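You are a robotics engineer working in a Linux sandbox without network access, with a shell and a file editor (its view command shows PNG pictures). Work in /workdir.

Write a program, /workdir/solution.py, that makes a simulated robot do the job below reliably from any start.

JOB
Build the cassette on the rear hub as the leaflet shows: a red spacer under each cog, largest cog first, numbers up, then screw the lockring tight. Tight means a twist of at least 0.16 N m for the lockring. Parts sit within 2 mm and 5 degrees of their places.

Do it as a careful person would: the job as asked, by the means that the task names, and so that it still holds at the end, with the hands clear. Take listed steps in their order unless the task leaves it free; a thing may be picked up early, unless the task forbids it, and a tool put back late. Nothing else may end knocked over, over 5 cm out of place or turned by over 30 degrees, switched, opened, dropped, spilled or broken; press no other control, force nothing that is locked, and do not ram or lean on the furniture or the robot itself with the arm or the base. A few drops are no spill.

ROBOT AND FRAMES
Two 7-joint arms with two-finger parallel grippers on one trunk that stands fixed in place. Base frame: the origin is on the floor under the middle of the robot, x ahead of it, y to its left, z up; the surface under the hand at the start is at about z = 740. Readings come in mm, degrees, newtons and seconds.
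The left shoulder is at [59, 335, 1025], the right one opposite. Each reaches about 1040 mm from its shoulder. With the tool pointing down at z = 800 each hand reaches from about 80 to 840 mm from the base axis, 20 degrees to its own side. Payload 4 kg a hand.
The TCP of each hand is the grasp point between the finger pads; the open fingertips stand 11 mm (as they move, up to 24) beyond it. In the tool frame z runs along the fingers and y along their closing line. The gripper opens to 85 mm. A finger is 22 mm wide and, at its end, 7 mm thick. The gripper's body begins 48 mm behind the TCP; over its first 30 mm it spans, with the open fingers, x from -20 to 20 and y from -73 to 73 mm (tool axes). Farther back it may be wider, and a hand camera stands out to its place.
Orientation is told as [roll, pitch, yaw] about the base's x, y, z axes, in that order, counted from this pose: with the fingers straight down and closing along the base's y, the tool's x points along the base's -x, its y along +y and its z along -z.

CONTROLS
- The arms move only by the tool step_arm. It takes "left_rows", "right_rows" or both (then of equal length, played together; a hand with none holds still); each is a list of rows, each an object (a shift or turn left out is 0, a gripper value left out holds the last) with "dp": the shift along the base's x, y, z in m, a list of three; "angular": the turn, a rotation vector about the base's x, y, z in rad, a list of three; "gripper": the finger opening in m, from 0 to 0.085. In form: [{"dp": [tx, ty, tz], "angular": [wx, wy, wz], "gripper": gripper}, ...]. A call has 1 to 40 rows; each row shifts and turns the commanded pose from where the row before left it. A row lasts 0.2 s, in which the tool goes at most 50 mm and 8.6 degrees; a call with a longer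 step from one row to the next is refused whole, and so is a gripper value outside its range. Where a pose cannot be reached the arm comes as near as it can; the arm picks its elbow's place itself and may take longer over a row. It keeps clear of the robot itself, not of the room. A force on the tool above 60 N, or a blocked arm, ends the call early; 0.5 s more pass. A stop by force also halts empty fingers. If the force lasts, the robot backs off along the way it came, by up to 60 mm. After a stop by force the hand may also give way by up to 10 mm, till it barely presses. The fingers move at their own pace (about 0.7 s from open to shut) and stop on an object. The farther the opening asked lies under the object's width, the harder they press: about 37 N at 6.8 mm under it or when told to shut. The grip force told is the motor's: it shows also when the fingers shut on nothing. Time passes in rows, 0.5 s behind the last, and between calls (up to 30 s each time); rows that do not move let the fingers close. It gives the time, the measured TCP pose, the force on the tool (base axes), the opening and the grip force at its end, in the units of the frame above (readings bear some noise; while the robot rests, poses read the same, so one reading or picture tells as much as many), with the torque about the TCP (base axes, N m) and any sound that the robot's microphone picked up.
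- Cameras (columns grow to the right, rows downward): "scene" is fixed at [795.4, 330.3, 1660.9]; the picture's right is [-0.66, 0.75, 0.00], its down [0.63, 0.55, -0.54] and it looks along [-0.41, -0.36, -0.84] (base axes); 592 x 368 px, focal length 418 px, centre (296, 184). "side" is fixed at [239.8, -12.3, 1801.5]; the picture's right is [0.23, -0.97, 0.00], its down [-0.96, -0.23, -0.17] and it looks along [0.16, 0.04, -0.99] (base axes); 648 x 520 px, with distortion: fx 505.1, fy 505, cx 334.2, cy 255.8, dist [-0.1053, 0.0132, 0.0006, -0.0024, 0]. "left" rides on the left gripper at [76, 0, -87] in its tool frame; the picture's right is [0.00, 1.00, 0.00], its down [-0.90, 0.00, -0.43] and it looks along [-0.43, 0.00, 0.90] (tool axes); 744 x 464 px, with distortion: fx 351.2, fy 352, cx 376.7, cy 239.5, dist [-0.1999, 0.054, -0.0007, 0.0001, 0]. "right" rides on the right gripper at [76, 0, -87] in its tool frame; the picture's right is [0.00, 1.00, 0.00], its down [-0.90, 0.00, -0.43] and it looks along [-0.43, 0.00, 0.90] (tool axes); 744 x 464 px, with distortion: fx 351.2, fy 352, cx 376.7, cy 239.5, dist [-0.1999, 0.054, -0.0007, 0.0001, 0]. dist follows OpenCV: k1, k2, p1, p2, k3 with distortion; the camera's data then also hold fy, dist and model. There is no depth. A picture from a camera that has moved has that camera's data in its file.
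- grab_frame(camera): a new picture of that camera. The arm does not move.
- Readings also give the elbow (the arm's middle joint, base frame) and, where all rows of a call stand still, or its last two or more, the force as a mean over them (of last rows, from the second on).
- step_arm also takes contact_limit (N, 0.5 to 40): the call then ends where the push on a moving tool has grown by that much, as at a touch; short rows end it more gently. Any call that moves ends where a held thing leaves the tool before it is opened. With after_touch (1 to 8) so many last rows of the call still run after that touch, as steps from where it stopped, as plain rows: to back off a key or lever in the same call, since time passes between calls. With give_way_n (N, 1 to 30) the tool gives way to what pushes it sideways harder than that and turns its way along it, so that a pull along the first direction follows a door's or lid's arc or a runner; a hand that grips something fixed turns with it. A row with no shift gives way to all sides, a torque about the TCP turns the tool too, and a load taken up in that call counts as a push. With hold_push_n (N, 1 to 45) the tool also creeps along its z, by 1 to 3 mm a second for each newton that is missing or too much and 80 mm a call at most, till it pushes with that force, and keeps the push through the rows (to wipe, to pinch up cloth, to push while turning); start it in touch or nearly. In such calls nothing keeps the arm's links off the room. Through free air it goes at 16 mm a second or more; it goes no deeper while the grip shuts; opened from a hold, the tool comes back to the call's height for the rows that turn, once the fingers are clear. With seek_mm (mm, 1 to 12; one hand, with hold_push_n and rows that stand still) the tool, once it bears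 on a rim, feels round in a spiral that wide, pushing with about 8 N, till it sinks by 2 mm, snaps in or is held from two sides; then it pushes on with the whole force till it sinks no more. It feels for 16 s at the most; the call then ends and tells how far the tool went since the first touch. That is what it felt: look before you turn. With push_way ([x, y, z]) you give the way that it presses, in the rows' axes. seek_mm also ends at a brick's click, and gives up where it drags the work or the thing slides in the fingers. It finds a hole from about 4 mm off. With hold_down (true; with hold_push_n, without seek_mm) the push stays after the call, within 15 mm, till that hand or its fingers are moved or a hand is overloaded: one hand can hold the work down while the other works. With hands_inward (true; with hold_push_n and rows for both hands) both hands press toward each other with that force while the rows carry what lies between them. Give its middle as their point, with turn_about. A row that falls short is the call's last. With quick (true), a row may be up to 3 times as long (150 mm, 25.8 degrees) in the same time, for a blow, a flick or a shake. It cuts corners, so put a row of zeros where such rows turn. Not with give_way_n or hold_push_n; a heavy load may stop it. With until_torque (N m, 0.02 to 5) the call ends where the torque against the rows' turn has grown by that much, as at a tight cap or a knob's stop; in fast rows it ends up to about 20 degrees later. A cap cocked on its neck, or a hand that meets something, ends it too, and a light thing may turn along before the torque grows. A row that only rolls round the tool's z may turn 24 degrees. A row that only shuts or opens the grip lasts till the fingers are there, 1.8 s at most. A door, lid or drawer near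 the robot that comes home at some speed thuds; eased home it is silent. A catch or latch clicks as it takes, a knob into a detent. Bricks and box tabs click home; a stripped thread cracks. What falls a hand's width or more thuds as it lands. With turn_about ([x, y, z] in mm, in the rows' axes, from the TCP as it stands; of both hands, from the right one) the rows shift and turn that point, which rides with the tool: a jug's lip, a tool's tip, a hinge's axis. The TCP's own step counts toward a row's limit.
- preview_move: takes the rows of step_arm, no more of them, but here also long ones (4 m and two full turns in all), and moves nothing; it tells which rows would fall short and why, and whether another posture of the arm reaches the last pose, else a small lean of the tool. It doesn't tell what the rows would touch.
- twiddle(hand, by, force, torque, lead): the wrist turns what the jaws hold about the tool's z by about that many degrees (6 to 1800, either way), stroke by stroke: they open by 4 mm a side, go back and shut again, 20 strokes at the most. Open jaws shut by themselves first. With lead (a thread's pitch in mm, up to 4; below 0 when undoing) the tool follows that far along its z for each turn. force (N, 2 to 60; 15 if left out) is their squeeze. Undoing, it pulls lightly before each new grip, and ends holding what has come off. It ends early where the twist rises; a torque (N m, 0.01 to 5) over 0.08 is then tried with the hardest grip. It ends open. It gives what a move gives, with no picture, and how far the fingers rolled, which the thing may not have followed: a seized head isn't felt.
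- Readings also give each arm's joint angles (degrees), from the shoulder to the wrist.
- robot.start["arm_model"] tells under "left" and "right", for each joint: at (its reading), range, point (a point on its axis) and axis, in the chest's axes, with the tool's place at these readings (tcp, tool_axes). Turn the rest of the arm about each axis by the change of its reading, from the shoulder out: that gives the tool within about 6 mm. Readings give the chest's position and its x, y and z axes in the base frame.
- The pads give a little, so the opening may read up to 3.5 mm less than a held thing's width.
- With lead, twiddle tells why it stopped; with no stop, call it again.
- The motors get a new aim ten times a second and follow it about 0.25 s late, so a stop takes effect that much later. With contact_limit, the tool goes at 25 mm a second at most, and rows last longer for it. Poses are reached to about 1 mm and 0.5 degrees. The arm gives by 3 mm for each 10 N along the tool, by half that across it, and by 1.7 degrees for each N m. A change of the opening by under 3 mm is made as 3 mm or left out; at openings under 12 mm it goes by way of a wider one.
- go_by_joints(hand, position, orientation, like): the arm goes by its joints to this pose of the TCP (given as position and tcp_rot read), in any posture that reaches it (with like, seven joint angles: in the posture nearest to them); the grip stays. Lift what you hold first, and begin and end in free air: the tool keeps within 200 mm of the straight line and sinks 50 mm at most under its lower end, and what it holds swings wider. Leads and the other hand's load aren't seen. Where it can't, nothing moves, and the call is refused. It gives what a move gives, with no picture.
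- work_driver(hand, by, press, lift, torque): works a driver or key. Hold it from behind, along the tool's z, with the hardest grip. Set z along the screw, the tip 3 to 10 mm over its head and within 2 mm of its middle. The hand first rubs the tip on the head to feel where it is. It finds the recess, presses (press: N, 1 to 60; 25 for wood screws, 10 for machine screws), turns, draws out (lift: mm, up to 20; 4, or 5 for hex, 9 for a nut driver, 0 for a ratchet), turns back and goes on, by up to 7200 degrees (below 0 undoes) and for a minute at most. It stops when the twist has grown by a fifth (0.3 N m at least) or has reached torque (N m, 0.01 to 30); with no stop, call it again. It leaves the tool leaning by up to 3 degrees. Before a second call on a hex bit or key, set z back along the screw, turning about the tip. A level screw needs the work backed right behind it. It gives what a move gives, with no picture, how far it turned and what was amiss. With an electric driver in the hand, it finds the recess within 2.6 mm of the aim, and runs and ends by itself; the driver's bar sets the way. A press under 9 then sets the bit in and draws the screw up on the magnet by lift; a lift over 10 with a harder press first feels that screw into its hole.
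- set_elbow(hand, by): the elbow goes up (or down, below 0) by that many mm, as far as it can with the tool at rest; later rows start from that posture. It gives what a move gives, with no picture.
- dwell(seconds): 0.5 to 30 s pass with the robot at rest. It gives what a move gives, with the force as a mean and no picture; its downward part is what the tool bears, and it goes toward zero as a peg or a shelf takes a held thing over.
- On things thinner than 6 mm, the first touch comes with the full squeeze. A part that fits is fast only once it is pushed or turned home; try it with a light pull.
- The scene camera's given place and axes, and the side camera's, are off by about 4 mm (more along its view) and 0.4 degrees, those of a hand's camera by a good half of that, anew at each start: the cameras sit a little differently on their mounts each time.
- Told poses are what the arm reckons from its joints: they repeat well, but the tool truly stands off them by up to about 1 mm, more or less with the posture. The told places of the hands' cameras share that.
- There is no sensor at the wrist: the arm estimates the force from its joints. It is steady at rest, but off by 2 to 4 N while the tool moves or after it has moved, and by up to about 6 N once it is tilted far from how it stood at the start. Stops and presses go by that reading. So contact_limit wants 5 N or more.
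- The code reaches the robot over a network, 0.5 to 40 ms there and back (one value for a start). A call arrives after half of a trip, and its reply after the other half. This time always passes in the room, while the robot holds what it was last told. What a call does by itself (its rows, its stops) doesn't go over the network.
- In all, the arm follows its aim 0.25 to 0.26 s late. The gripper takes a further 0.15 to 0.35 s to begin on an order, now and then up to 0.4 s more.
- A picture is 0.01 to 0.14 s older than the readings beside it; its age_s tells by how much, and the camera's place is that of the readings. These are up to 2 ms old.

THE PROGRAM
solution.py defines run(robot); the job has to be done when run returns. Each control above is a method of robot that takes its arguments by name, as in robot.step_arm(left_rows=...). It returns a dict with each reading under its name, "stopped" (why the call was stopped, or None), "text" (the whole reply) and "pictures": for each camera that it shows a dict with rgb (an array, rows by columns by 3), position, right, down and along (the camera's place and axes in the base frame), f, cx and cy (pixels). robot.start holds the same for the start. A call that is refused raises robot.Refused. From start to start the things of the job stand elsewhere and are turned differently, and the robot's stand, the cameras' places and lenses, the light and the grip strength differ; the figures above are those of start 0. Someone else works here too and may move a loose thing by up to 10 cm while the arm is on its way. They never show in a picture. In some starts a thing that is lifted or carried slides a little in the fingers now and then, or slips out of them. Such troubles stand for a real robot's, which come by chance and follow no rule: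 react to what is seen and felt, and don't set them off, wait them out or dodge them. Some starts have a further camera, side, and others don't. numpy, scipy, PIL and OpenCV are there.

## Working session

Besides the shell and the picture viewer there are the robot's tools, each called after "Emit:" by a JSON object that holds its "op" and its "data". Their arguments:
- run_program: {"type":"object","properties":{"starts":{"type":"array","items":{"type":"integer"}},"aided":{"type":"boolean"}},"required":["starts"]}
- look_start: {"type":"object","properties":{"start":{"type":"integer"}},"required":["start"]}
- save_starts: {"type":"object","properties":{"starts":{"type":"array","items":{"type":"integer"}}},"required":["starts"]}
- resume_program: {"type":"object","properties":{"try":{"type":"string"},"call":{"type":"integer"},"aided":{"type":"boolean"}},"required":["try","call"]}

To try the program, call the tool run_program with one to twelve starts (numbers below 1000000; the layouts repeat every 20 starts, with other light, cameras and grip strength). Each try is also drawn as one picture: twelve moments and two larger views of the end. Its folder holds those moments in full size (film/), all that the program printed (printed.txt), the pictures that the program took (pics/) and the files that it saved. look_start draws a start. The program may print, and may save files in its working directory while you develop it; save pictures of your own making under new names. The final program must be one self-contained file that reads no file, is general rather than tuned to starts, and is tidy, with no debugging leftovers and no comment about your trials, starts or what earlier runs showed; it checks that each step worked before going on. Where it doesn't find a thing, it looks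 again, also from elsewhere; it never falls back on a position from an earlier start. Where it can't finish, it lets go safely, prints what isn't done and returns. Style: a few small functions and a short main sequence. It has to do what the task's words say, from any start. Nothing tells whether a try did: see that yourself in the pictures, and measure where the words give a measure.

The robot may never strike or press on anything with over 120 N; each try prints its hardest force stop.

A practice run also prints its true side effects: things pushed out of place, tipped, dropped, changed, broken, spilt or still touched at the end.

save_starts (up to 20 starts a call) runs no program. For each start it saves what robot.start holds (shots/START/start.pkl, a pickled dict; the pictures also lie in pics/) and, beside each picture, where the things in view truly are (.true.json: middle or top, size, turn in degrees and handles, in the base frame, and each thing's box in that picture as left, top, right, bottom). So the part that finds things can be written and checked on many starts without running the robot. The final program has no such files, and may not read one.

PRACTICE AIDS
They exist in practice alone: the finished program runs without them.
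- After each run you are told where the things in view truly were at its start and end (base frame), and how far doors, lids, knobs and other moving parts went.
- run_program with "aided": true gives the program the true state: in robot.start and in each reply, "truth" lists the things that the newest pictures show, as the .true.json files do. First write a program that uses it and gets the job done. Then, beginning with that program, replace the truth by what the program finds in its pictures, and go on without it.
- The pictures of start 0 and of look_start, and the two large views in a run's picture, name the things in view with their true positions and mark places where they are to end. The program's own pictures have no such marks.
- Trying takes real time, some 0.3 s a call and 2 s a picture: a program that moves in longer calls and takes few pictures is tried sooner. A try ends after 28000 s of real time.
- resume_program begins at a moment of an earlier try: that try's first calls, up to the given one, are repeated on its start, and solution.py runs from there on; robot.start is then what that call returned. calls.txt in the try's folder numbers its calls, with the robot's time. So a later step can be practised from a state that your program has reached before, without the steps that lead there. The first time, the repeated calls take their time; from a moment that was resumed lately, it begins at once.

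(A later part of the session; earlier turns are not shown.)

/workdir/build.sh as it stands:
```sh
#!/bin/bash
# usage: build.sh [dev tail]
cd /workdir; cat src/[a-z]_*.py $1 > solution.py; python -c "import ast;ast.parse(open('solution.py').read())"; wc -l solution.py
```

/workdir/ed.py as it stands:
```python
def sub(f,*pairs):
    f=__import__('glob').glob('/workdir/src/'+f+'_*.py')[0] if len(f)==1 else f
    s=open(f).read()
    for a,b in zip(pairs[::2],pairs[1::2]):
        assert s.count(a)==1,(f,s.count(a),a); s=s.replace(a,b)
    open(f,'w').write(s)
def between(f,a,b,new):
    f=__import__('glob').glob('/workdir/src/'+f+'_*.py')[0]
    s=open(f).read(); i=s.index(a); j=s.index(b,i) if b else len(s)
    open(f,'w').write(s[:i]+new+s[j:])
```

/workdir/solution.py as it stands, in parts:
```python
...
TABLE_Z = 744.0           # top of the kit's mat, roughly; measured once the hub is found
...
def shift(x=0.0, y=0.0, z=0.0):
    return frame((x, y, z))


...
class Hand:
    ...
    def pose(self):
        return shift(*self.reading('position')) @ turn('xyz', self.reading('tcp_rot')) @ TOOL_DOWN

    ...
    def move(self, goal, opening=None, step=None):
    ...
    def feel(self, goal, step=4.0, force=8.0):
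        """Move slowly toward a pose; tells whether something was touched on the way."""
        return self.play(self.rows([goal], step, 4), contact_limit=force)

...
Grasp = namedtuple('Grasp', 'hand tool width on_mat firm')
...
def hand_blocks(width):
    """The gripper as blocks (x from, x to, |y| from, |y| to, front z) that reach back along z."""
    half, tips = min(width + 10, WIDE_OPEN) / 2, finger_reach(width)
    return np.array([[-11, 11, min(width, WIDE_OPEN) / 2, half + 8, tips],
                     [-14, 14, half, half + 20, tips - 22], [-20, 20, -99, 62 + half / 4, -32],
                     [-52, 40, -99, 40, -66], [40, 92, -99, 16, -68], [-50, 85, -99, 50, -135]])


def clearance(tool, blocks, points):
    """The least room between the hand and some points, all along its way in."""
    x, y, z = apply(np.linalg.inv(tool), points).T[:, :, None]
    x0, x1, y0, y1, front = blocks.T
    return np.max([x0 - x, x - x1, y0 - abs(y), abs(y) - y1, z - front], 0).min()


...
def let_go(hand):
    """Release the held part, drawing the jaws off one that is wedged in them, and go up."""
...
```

```bash
cd /workdir && cat src/f_grasp.py src/g_steps.py
```

```text
# ---------------------------------------------------------------- choosing a grasp

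Grasp = namedtuple('Grasp', 'hand tool width on_mat firm')


def obstacles(bench, part):
    """Points near a part: on the hub and its stand, the posts, the leaflets and the other parts."""
    def disc(pose, radius, z=0.0):
        return apply(pose, np.vstack([spokes(int(r) + 1) * r + UP * z
                                      for r in np.arange(radius, 0, -10)]))

    hub, mat = bench.hub, bench.hub @ shift(z=STAND_FOOT)
    clouds = [disc(mat, 48, 6), disc(hub, 9), disc(hub, 17, SPLINE_TOP), disc(mat @ shift(117), 13, 11)]
    clouds += [disc(hub, 30, z) for z in np.arange(SPLINE_SEAT - 1, STAND_FOOT, -15)]
    clouds += [disc(pose, radius, -2) for pose, radius in bench.posts]
    clouds += [disc(other.pose, other.radius) for other in bench.built + bench.loose
               if other is not part and other.pose is not None]
    clouds += [apply(mat, np.array([[182 + .6 * z, y, z] for z in range(0, 260, 20)
                                    for y in range(-500, 500, 20)]))]
    points = np.vstack(clouds)
    return points[np.linalg.norm(points - part.pose[:3, 3], axis=1) < 260]


def hand_blocks(width):
    """The gripper as blocks (x from, x to, |y| from, |y| to, front z) that reach back along z."""
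    half, tips = min(width + 10, WIDE_OPEN) / 2, finger_reach(width)
    return np.array([[-11, 11, min(width, WIDE_OPEN) / 2, half + 8, tips],
                     [-14, 14, half, half + 20, tips - 22], [-20, 20, -99, 62 + half / 4, -32],
                     [-52, 40, -99, 40, -66], [40, 92, -99, 16, -68], [-50, 85, -99, 50, -135]])


def clearance(tool, blocks, points):
    """The least room between the hand and some points, all along its way in."""
    x, y, z = apply(np.linalg.inv(tool), points).T[:, :, None]
    x0, x1, y0, y1, front = blocks.T
    return np.max([x0 - x, x - x1, y0 - abs(y), abs(y) - y1, z - front], 0).min()


def lowest(tool, blocks):
    corners = [(x, side * y1, front) for x0, x1, _, y1, front in blocks
               for x in (x0, x1) for side in (-1, 1)]
    return apply(tool, np.array(corners))[:, 2].min()


def grip_depth(bench, part):
    """How far past the middle of its rim to take a part, so that it still gets onto the splines."""
    if part.look == 'dark':
        return 6
    return np.clip(SPLINE_TOP - 4.5 - bench.top_cog(part) + part.thickness / 2, SHALLOW_GRIP, DEEP_GRIP)


def grasps(part, face, style, depth):
    """Ways to take a part whose upper face is given: (tool pose, width, lean).

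    It is taken 'across', 'pinched' between bore and rim, or 'wedged' in jaws too narrow for it.
    With no depth to reach into, as at a cog that lies flat, the hand leans and its pads' corners bite.
    """
    count, place, width = part.teeth or 18, shift(WEDGE_OFFSET * (style == 'wedged')), 2 * part.radius - .3
    leans, corner = ((0, -10, 10, -20, 20, -30, 30), 0) if depth else ((45, 30), 9.8)
    if style == 'pinched':
        inner = 13 if depth else 16.2
        place, width = shift(y=(part.radius + inner) / 2), part.radius - inner
    rim = face @ shift(z=-min(part.thickness, 4) / 2)
    for spin, lean in product(np.arange(count) * 360 / count, leans[:5] if style == 'wedged' else leans):
        bite = depth - 8 * abs(np.sin(np.radians(lean))) * (0 < depth < DEEP_GRIP)
        for flip in (0, 180) if part.teeth % 2 or style == 'pinched' else (0,):
            across = place @ turn('z', flip) if style == 'pinched' else turn('z', flip) @ place
            tool = rim @ turn('z', spin) @ across @ turn('y', lean) @ TOOL_DOWN
            yield tool @ shift(corner, 0, bite - finger_reach(width)), width, lean


def grasp_styles(bench, part):
    """The ways and depths in which the part can be taken where it lies."""
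    if part.is_home or not part.teeth:
        return [('wedged' if part.too_wide else 'across', grip_depth(bench, part))]
    flat = bench.height(part) < 3
    styles = [('pinched', 0 if flat else SHALLOW_GRIP), ('across', 0 if flat else grip_depth(bench, part))]
    return styles[:1] if part.too_wide else styles


def crowding(tool, width, points):
    """A cost for a pose in which the hand has little room."""
    room = min(clearance(pose, hand_blocks(width), points) for pose in (tool, shift(z=8) @ tool))
    return .5 * max(0, 4 - room) + 3 * max(0, -room)


def awkwardness(bench, hand, route):
    """A cost for going through poses near the arm's limits, far round or far to the other side."""
    rolls = np.array([hand.lean_and_roll(pose)[1] for pose in [hand.pose] + route])
    stretches = np.array([hand.stretch(pose) for pose in route])
    across = hand.sign * (bench.hub - route[0])[1, 3]
    return (np.abs(rolls[1] - [rolls[0], 180 - 145 * hand.sign]).sum() / 200 + stretches.max() / 200
            + max(0, stretches.max() - ARM_REACH, 290 - stretches.min(), abs(rolls[1:] - 180).max() - 165)
            + max(0, across - 110) / 20 + tilt_of(np.linalg.inv(route[0]) @ route[1]) / 6)


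def handiest(bench, options):
    """Of some (cost, route, grasp), the cheapest grasp whose route its arm can follow."""
    refused = []
    for _, route, grasp in sorted(options, key=lambda option: option[0]):
        if not any(old.hand is grasp.hand and old.tool[:3, 2] @ grasp.tool[:3, 2] > .99 for old in refused):
            if bench.use(grasp.hand).can_reach(route):
                note('plan', grasp.hand.side, grasp.tool @ TOOL_DOWN, 'width', grasp.width, 'firm', grasp.firm, 'cost', _)
                return grasp
            refused.append(grasp)
    raise Trouble('it is out of reach')


def plan_grasp(bench, part, hands):
    """The handiest grasp that is clear of things and in reach, a firm one also at the hub."""
    points, options = obstacles(bench, part), []
    for style, depth in grasp_styles(bench, part):
        firm = depth > 0 and style != 'pinched'
        for tool, width, lean in grasps(part, part.pose, style, depth):
            lack = max(0, bench.hub[2, 3] + STAND_FOOT - lowest(tool, hand_blocks(width)))
            tool = shift(z=lack) @ tool
            cost = abs(lean - 45 * (not depth)) / (8 if depth == DEEP_GRIP else 3) + max(0, -lean) / 12
            cost += tilt_of(tool) / 20 + lack / 3 + 3 * max(0, 1.5 + lack - depth)
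            cost += crowding(tool, width, points) + 8 * (style == 'pinched')
            cost += sum(2 * (np.trace(tool[:3, :3].T @ old[:3, :3]) > 2.8) for old in part.tried)
            for hand in hands:
                at_hub = hand.hub @ shift(z=30) @ np.linalg.inv(part.pose) @ tool
                route = [hand.above(tool), tool] + [at_hub] * firm
                options.append((cost + awkwardness(bench, hand, route), route,
                                Grasp(hand, tool, width, lack > 0 or not depth, firm)))
    return handiest(bench, options)

# ---------------------------------------------------------------- picking up

def examine(bench, part):
    """Measure a loose part from two sides close by, and look for a cog's number."""
    hand, tool, width, *_ = plan_grasp(bench, part, bench.hands)
    height = max(hand.hub[2, 3] + 45 - part.pose[2, 3], 80)
    aside = 60 if tool[2, 0] > .25 else -76
    roll = np.clip(hand.lean_and_roll(tool)[1], 30, 330)
    hand.travel(hand.down_at(part.pose[:3, 3] + UP * height, roll, shift(aside)), WIDE_OPEN)
    pictures = [hand.look()]
    hand.travel(tool @ shift(z=-55), width + 7)
    pictures.append(hand.look())
    pose, match = fit(pictures, part, [part.pose, *shift(*part.pose[:3, 3]) @ lying_ways(part)], reach=5)
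    level, level_match = fit(pictures, part, shift(*pose[:3, 3]) @ heading(pose[:, 0]), LYING_LEVEL)
    if tilt_of(pose) < 3 or (level_match > match - .1 and not part.teeth):
        pose = level
    note('examine', part.name, pose, match, [float(edge_match(p, part, pose[None])[0]) for p in pictures])
    numbered = [read_number(picture, part, pose) for picture in pictures if part.teeth]
    numbered = [found for found in numbered if found is not None]
    if match < (.3 if part.look == 'red' else .5 if numbered else .65):
        part.doubted.append(part.pose)
        raise Trouble('it is not where it was seen')
    part.pose, part.keyed = (numbered[-1], True) if numbered else (pose, not part.teeth)


def wedge(hand, tool):
    """Take a cog that is wider than the open jaws: push them onto its rim, against its peg."""
    ahead = heading(tool[:, 0])[:3, 0]
    hand.travel(shift(*-7 * ahead) @ tool @ shift(z=-45), WIDE_OPEN)
    hand.feel(shift(*3 * UP - 7 * ahead) @ tool)
    hand.move(shift(*3 * UP - ahead) @ tool, step=2)
    pushed = shift(*17 * ahead - 5 * UP) @ tool
    hand.play(hand.rows([pushed], 2) + [{}])
    back = (hand.pose - pushed)[:3, 3] - .5 * ahead
    hand.play([{'dp': (back / 5000).tolist()}] * 5 + [{}] * 2)
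    return hand.reading('finger_gap') > WIDE_OPEN + .7


def clasp(hand, tool, width, on_mat):
    """Feel down to a grasp, right to the mat for a part that lies there, and shut the jaws."""
    hand.travel(tool @ shift(z=-45), width + 7)
    hand.feel(shift(z=4) @ tool)
    hand.feel(shift(z=-10 * on_mat) @ tool, 1.5, 8 if on_mat else 5)
    if (hand.pose - tool)[2, 3] > 3.5:
        return False
    hand.grip(width - 11)
    return abs(hand.reading('finger_gap') - width) < 3.5


def pick(bench, part):
    """Examine the part, take it and lift it; tells whether the grip is fit for putting it on."""
    examine(bench, part)
    if part.is_home and not part.tried:
        part.home = shift(*part.pose[:3, 3])
    hand, tool, width, on_mat, firm = plan_grasp(bench, part, [bench.hand])
    part.tried.append(tool)
    holds = wedge(hand, tool) if width > WIDE_OPEN else clasp(hand, tool, width, on_mat)
    note('picked', hand.pose @ TOOL_DOWN, hand.reading('finger_gap'), hand.reading('contact_force'))
    if not holds:
        hand.grip(width + 7)
        raise Trouble('the grasp missed')
    hand.load = np.linalg.inv(hand.pose) @ part.pose
    hand.move(shift(z=8) @ hand.pose, step=4)
    hand.rise()
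    return firm


def let_go(hand):
    """Release the held part, drawing the jaws off one that is wedged in them, and go up."""
    hand.load = None
    if hand.reading('finger_gap') > WIDE_OPEN:
        back = -1.5e-3 * heading(hand.pose[:, 0])[:3, 0]
        hand.play([{'dp': back.tolist()}] * 11, contact_limit=40)
    hand.grip(hand.reading('finger_gap') + 7)
    hand.move(shift(z=10) @ hand.pose, step=10)
    hand.rise()


def turn_over(bench, part):
    """Pass the held part to the other hand, which takes it from its other face."""
    giver, taker = bench.hand, bench.hands[bench.hand is bench.hands[0]]
    meeting = turn('x', -90 * giver.sign) @ TOOL_DOWN
    meeting = shift(470, 0, 1060) @ turn('z', np.degrees((meeting @ giver.load)[0, 2]) / 2 * giver.sign) @ meeting
    giver.move(meeting @ shift(z=-100))
    face = meeting @ giver.load @ shift(z=-part.thickness) @ turn('y', 180)
    held = giver.reading('finger_gap')

    def fingertips(tool, width):
        return apply(tool, np.array(list(product((-9, 9), (-width / 2 - 4, width / 2 + 4), [finger_reach(width)]))))

    def merit(grasp):
        tool, width, lean = grasp
        apart = np.linalg.norm(fingertips(tool, width)[:, None] - fingertips(meeting, held), axis=-1)
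        return (min(apart.min(), 35) - abs(lean - 8) / 4
                + tool[:3, 0] @ [-2, 0, 3] + 30 * tool[1, 2] * giver.sign)

    how = ('pinched', SHALLOW_GRIP) if part.too_wide else ('across', grip_depth(bench, part))
    tool, width, _ = max(grasps(part, face, *how), key=merit)
    note('meeting', meeting, tool, face)
    taker.move(tool @ shift(z=-100), width + 12)
    giver.move(meeting)
    taker.move(tool @ shift(z=-30))
    taker.feel(tool, 2)
    taker.grip(width - 11)
    note('taken', taker.pose, giver.pose, taker.reading('finger_gap'), taker.reading('contact_force'))
    if abs(taker.reading('finger_gap') - width) < 3.5:
        taker.load, giver.load, bench.hand = np.linalg.inv(taker.pose) @ face, None, taker
    empty = giver if bench.hand is taker else taker
    empty.grip(empty.reading('finger_gap') + 12)
    empty.move(empty.pose @ shift(z=-100), step=20)
    empty.park()
    bench.hand.move(bench.hand.down_at(bench.hub[:3, 3] + UP * 90, 180 - 145 * bench.hand.sign))
    see_load(bench.hand, part)


def set_down(bench, part):
    """If the part is still held, put it back on its post."""
    hand, options = bench.hand, []
    if hand.load is None:
        return
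    part.pose, width = part.home, hand.reading('finger_gap')
    points = obstacles(bench, part)
    for spin in range(0, 360, 20):
        tool = part.home @ turn('z', spin) @ np.linalg.inv(hand.load)
        route = [hand.above(tool), tool]
        options.append((crowding(tool, width, points) + awkwardness(bench, hand, route), route,
                        Grasp(hand, tool, width, False, False)))
    with suppress(Trouble):
        tool = handiest(bench, options).tool
        hand.travel(shift(z=30) @ tool)
        hand.feel(shift(z=3) @ tool, 3)
    with suppress(Trouble):
        hand.feel(shift(z=TABLE_Z - hand.pose[2, 3]) @ hand.pose, 2, 5)
    let_go(hand)


def fetch(bench, part):
    """Get the part firmly into a hand, number up. A frail grip only takes it back to its post."""
    for _ in range(3):
        firm = pick(bench, part)
        if not part.keyed and (firm or part.too_wide):
            see_load(bench.hand, part)
            if not part.keyed:
                turn_over(bench, part)
                firm = not part.too_wide
        if firm and part.keyed:
            return
        set_down(bench, part)
    raise Trouble('it cannot be got into the hand with its number up')


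# ---------------------------------------------------------------- putting on

def see_load(hand, part):
    """Measure how the part sits in the fingers, where it may have slid; gives the picture."""
    picture, tool = hand.look(), hand.pose
    pivot = shift(*hand.load[:3, 3])
    guesses = [tool @ shift(x, 0, z) @ pivot @ turn('y', pitch) @ np.linalg.inv(pivot) @ hand.load
               for x, z, pitch in product((0, -6, 6), (0, -6, 6), (0, -14, 14, -30, 30))]
    pose, match = fit([picture], part, [guess @ spin for guess in guesses for spin in part.spins])
    note('load', np.linalg.inv(tool @ hand.load) @ pose, match)
    if match < .4:
        raise Trouble('it is not seen in the fingers')
    ray = (pose - picture.pose)[:3, 3] / np.linalg.norm((pose - picture.pose)[:3, 3])
    farther = (pose - tool @ hand.load)[:3, 3] @ ray
    pose = shift(*-ray * np.clip(farther / 2, -.8, .8)) @ pose      # one view tells distance poorly
    numbered = read_number(picture, part, pose) if part.teeth else None
    hand.load = np.linalg.inv(tool) @ (pose if numbered is None else numbered)
    part.keyed |= numbered is not None
    return picture


def over_hub(hand, part, height, aside=(0, 0)):
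    """The tool pose that holds the part square over the hub, its lower face at that height."""
    return hand.hub @ shift(*aside, height + part.thickness) @ np.linalg.inv(hand.load)


def line_up(hand, part):
    """Bring the held part over the axle and correct by the camera till the two are in line."""
    height = 40 if part.look == 'dark' else .5
    hand.travel(over_hub(hand, part, max(height, 25)))
    for _ in range(3):
        hand.feel(over_hub(hand, part, height))
        hub = see_cap(see_load(hand, part), hand.hub)
        hand.hub = hand.hub if hub is None else hub
        error = np.linalg.inv(hand.pose) @ over_hub(hand, part, height)
        if np.linalg.norm(error[:3, 3]) < 2.5 and np.trace(error[:3, :3]) > 2.997:
            return
        hand.feel(over_hub(hand, part, height + 8))


def slide_on(bench, part):
    """Lower the part onto the splines; where it bears on their ends, feel for the way in."""
    hand, room = bench.hand, SPLINE_TOP - bench.seat(part)
    gap = hand.reading('finger_gap')

    def held():
        return np.linalg.inv(hand.hub) @ hand.pose @ hand.load

    def depth():
        return SPLINE_TOP + part.thickness - held()[2, 3]

    def fingers_down():
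        return lowest(hand.pose, hand_blocks(gap)) < hand.hub[2, 3] + bench.top_cog(part) + 1.2

    def lower(aside=(0, 0)):
        for height in (3.5, 2.3, 1.3):
            hand.feel(over_hub(hand, part, SPLINE_TOP + height, aside), 2, 6)
        note('aim', held())
        push = 12 if part.teeth and not part.too_wide else 8
        hand.feel(over_hub(hand, part, SPLINE_TOP - min(room + 2.5, 7), aside), 1, push)

    def is_on():
        note('depth', depth(), hand.reading('contact_force'), 'tips', lowest(hand.pose, hand_blocks(gap)) - hand.hub[2, 3] - bench.top_cog(part))
        if depth() < 5.5 or part.too_wide:
            see_load(hand, part)
            note('seen', depth(), held())
        will_drop_on = fingers_down() and np.hypot(*held()[:2, 3]) < 1.1
        return (depth() > 1.3 or will_drop_on) and tilt_of(held()) < (4 if depth() < 9 else 9)

    lower()
    for aside in [(0, 0), *spokes(5)[[0, 2, 4, 1, 3], :2] * .8]:
        if part.look == 'dark' or is_on():
            break
        if part.teeth and not part.too_wide and tilt_of(held()) < 7 and not fingers_down():
            hand.play([{}] * 2, hold_push_n=8, seek_mm=2, push_way=[0, 0, -1])
            note('sought', hand.reply['stopped'])
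            if is_on():
                break
        if tilt_of(held()) > 4:
            aside = -.7 * heading(held()[:, 2])[:2, 0]      # toward the side that caught
            line_up(hand, part)
        lower(aside)
    if depth() > 4.5:
        hand.feel(shift(z=min(0, depth() - room)) @ hand.pose, 2, 8)
    note('down', depth(), held())


def press_top(hand, opening, force):
    """Press the fingertips down on both sides of the axle; gives the height that they reach."""
    above = hand.hub @ shift(z=finger_reach(opening) + 10) @ TOOL_DOWN
    hand.travel(above @ shift(z=-10), opening)
    hand.grip(opening)
    hand.feel(above @ shift(z=10 - SPLINE_SEAT), 2, force)
    height = hand.pose[2, 3] - finger_reach(opening) - hand.hub[2, 3]
    note('pressed', height, hand.reading('contact_force'))
    hand.grip(opening + 15)
    hand.rise()
    return height


def looks_seated(bench, part):
    """Whether the camera shows the part level at its place; notes its pose if it shows it at all."""
    hand = bench.upright_hand()
    hand.travel(hand.hub @ shift(z=45) @ TOOL_DOWN, WIDE_OPEN)
    picture = hand.look()
    hub = see_cap(picture, hand.hub)
    seat = (hand.hub if hub is None else hub) @ shift(z=bench.seat(part) + part.thickness)
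    pose, match = fit([picture], part, seat, (.3, .3, 4, 3, 3), 2)
    pose = read_number(picture, part, pose) if part.teeth else pose
    note('seated', None if pose is None else np.linalg.inv(seat) @ pose, match)
    part.pose = pose if match > .45 else None
    if part.pose is None:
        return False
    error = np.linalg.inv(seat) @ pose
    return np.linalg.norm(error[:3, 3]) < 2.2 and np.trace(error[:3, :3]) > 2.99


def is_seated(bench, part, released):
    """Look whether the part lies at its place; if it should and does not, press it down."""
    if looks_seated(bench, part):
        return True
    if part.pose is None and not released:
        return False
    top = press_top(bench.hand, 28 if part.look == 'dark' else 36.5, 12)
    return abs(top + .2 - bench.seat(part) - part.thickness) < 1.2 or looks_seated(bench, part)


def put_on(bench, part):
    """Take one part to its place on the hub; after a mishap, find it again and start over."""
    for _ in range(12):
        survey(bench)
        released = False
        try:
            fetch(bench, part)
            line_up(bench.hand, part)
            slide_on(bench, part)
            released = True
            let_go(bench.hand)
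        except (Trouble, bench.robot.Refused) as trouble:
            print(f'{part.name}: {trouble}')
            set_down(bench, part)
        if is_seated(bench, part, released):
            part.pose = bench.hub @ shift(z=bench.seat(part) + part.thickness)
            bench.loose.remove(part)
            bench.built.append(part)
            note('## on the hub:', part.name)
            return
    raise Trouble(f'the {part.name} could not be put on')


# ---------------------------------------------------------------- tightening

def surround(hand, height):
    """Bring the open fingertips down round the lockring, to a height over the splines' ends."""
    tool = hand.down_at(hand.hub[:3, 3] + UP * (SPLINE_TOP + height + finger_reach(40)), 180)
    hand.travel(tool @ shift(z=-10), 55)
    hand.feel(tool, 2)


def screw(hand, height, degrees):
    surround(hand, height)
    hand.reply = hand.robot.twiddle(hand=hand.side, by=degrees, force=60, torque=.35, lead=1.0)
    note('twiddle', hand.reply['stopped'], hand.pose @ TOOL_DOWN, hand.reading('finger_gap'))


def twist_borne(hand):
    """The mean twist that the lockring bears in the hardest grip, over that of open fingers."""
    surround(hand, 1.7)
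    means = []
    for opening in (0, 55):
        hand.grip(opening)
        twists = []
        for _ in range(12):
            hand.play([{'angular': [0, 0, -np.radians(1.5)], 'gripper': opening / 1000}] * 2)
            twists.append(hand.reading('ft_torque')[2])
        means.append(np.mean(twists[2:]))
        note('twists', means[-1], np.array(twists), hand.reading('grip_force'))
    return means[0] - means[1]


def tighten(bench):
    """Screw the lockring on till it is down and tight twice running, with a full turn between."""
    hand, was_tight = bench.upright_hand(), False
    screw(hand, 4, 1080)
    for _ in range(8):
        screw(hand, 2, 400)
        tight = press_top(hand, 28, 6) < SPLINE_TOP + 7.2 and twist_borne(hand) > TIGHT_TWIST
        if tight and was_tight:
            return
        was_tight = tight
    raise Trouble('the lockring does not come tight')


def run(robot):
    bench = Bench(robot)
    try:
        find_hub(bench)
        take_stock(bench)
        while bench.loose:
            put_on(bench, bench.loose[0])
        tighten(bench)
        print('The cassette is built and the lockring is tight.')
    except (Trouble, robot.Refused) as trouble:
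        print(f'Not done, as {trouble}:', *(f'{part.name},' for part in bench.loose), 'tightening.')
    for hand in bench.hands:
        with suppress(Trouble, robot.Refused):
            hand.grip(WIDE_OPEN)
            hand.park()
```

```bash
cd /workdir && cp -r src src_060 && cat > e.py <<'EOF'
from ed import *
sub('f', '''def crowding(tool, width, points):
    """A cost for a pose in which the hand has little room."""
    room = min(clearance(pose, hand_blocks(width), points) for pose in (tool, shift(z=8) @ tool))
''', '''def first_lift(on_mat):
    """How far a part goes straight up: off its peg, or from the mat to over the posts."""
    return shift(z=24 if on_mat else 8)


def crowding(tool, width, points, on_mat=False):
    """A cost for a pose in which the hand has little room."""
    room = min(clearance(pose, hand_blocks(width), points) for pose in (tool, first_lift(on_mat) @ tool))
''',
'''            tool = shift(z=lack) @ tool
''','''            tool, on_mat = shift(z=lack) @ tool, lack > 0 or not depth
''',
'cost += crowding(tool, width, points) + 8', 'cost += crowding(tool, width, points, on_mat) + 8',
'Grasp(hand, tool, width, lack > 0 or not depth, firm)', 'Grasp(hand, tool, width, on_mat, firm)')
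sub('g', 'hand.move(shift(z=8) @ hand.pose, step=4)', 'hand.move(first_lift(on_mat) @ hand.pose, step=4)',
'''    with suppress(Trouble):
        hand.feel(shift(z=TABLE_Z - hand.pose[2, 3]) @ hand.pose, 2, 5)
    let_go(hand)
''','''    with suppress(Trouble):
        if hand.load is not None:
            hand.feel(shift(z=TABLE_Z - hand.pose[2, 3]) @ hand.pose, 2, 5)
    let_go(hand)
''')
EOF
python e.py && ./build.sh dev.py && grep -n "xdrop\|SALT" solution.py | head; cat lg.sh
```

```text
1163 solution.py
#!/bin/bash
# compact log: lg.sh RUNGLOB
for r in runs/$1; do echo "== $r"; grep -v -E " (number|cap|calibration) " $r/log.txt | cut -c1-${2:-150}; done
```

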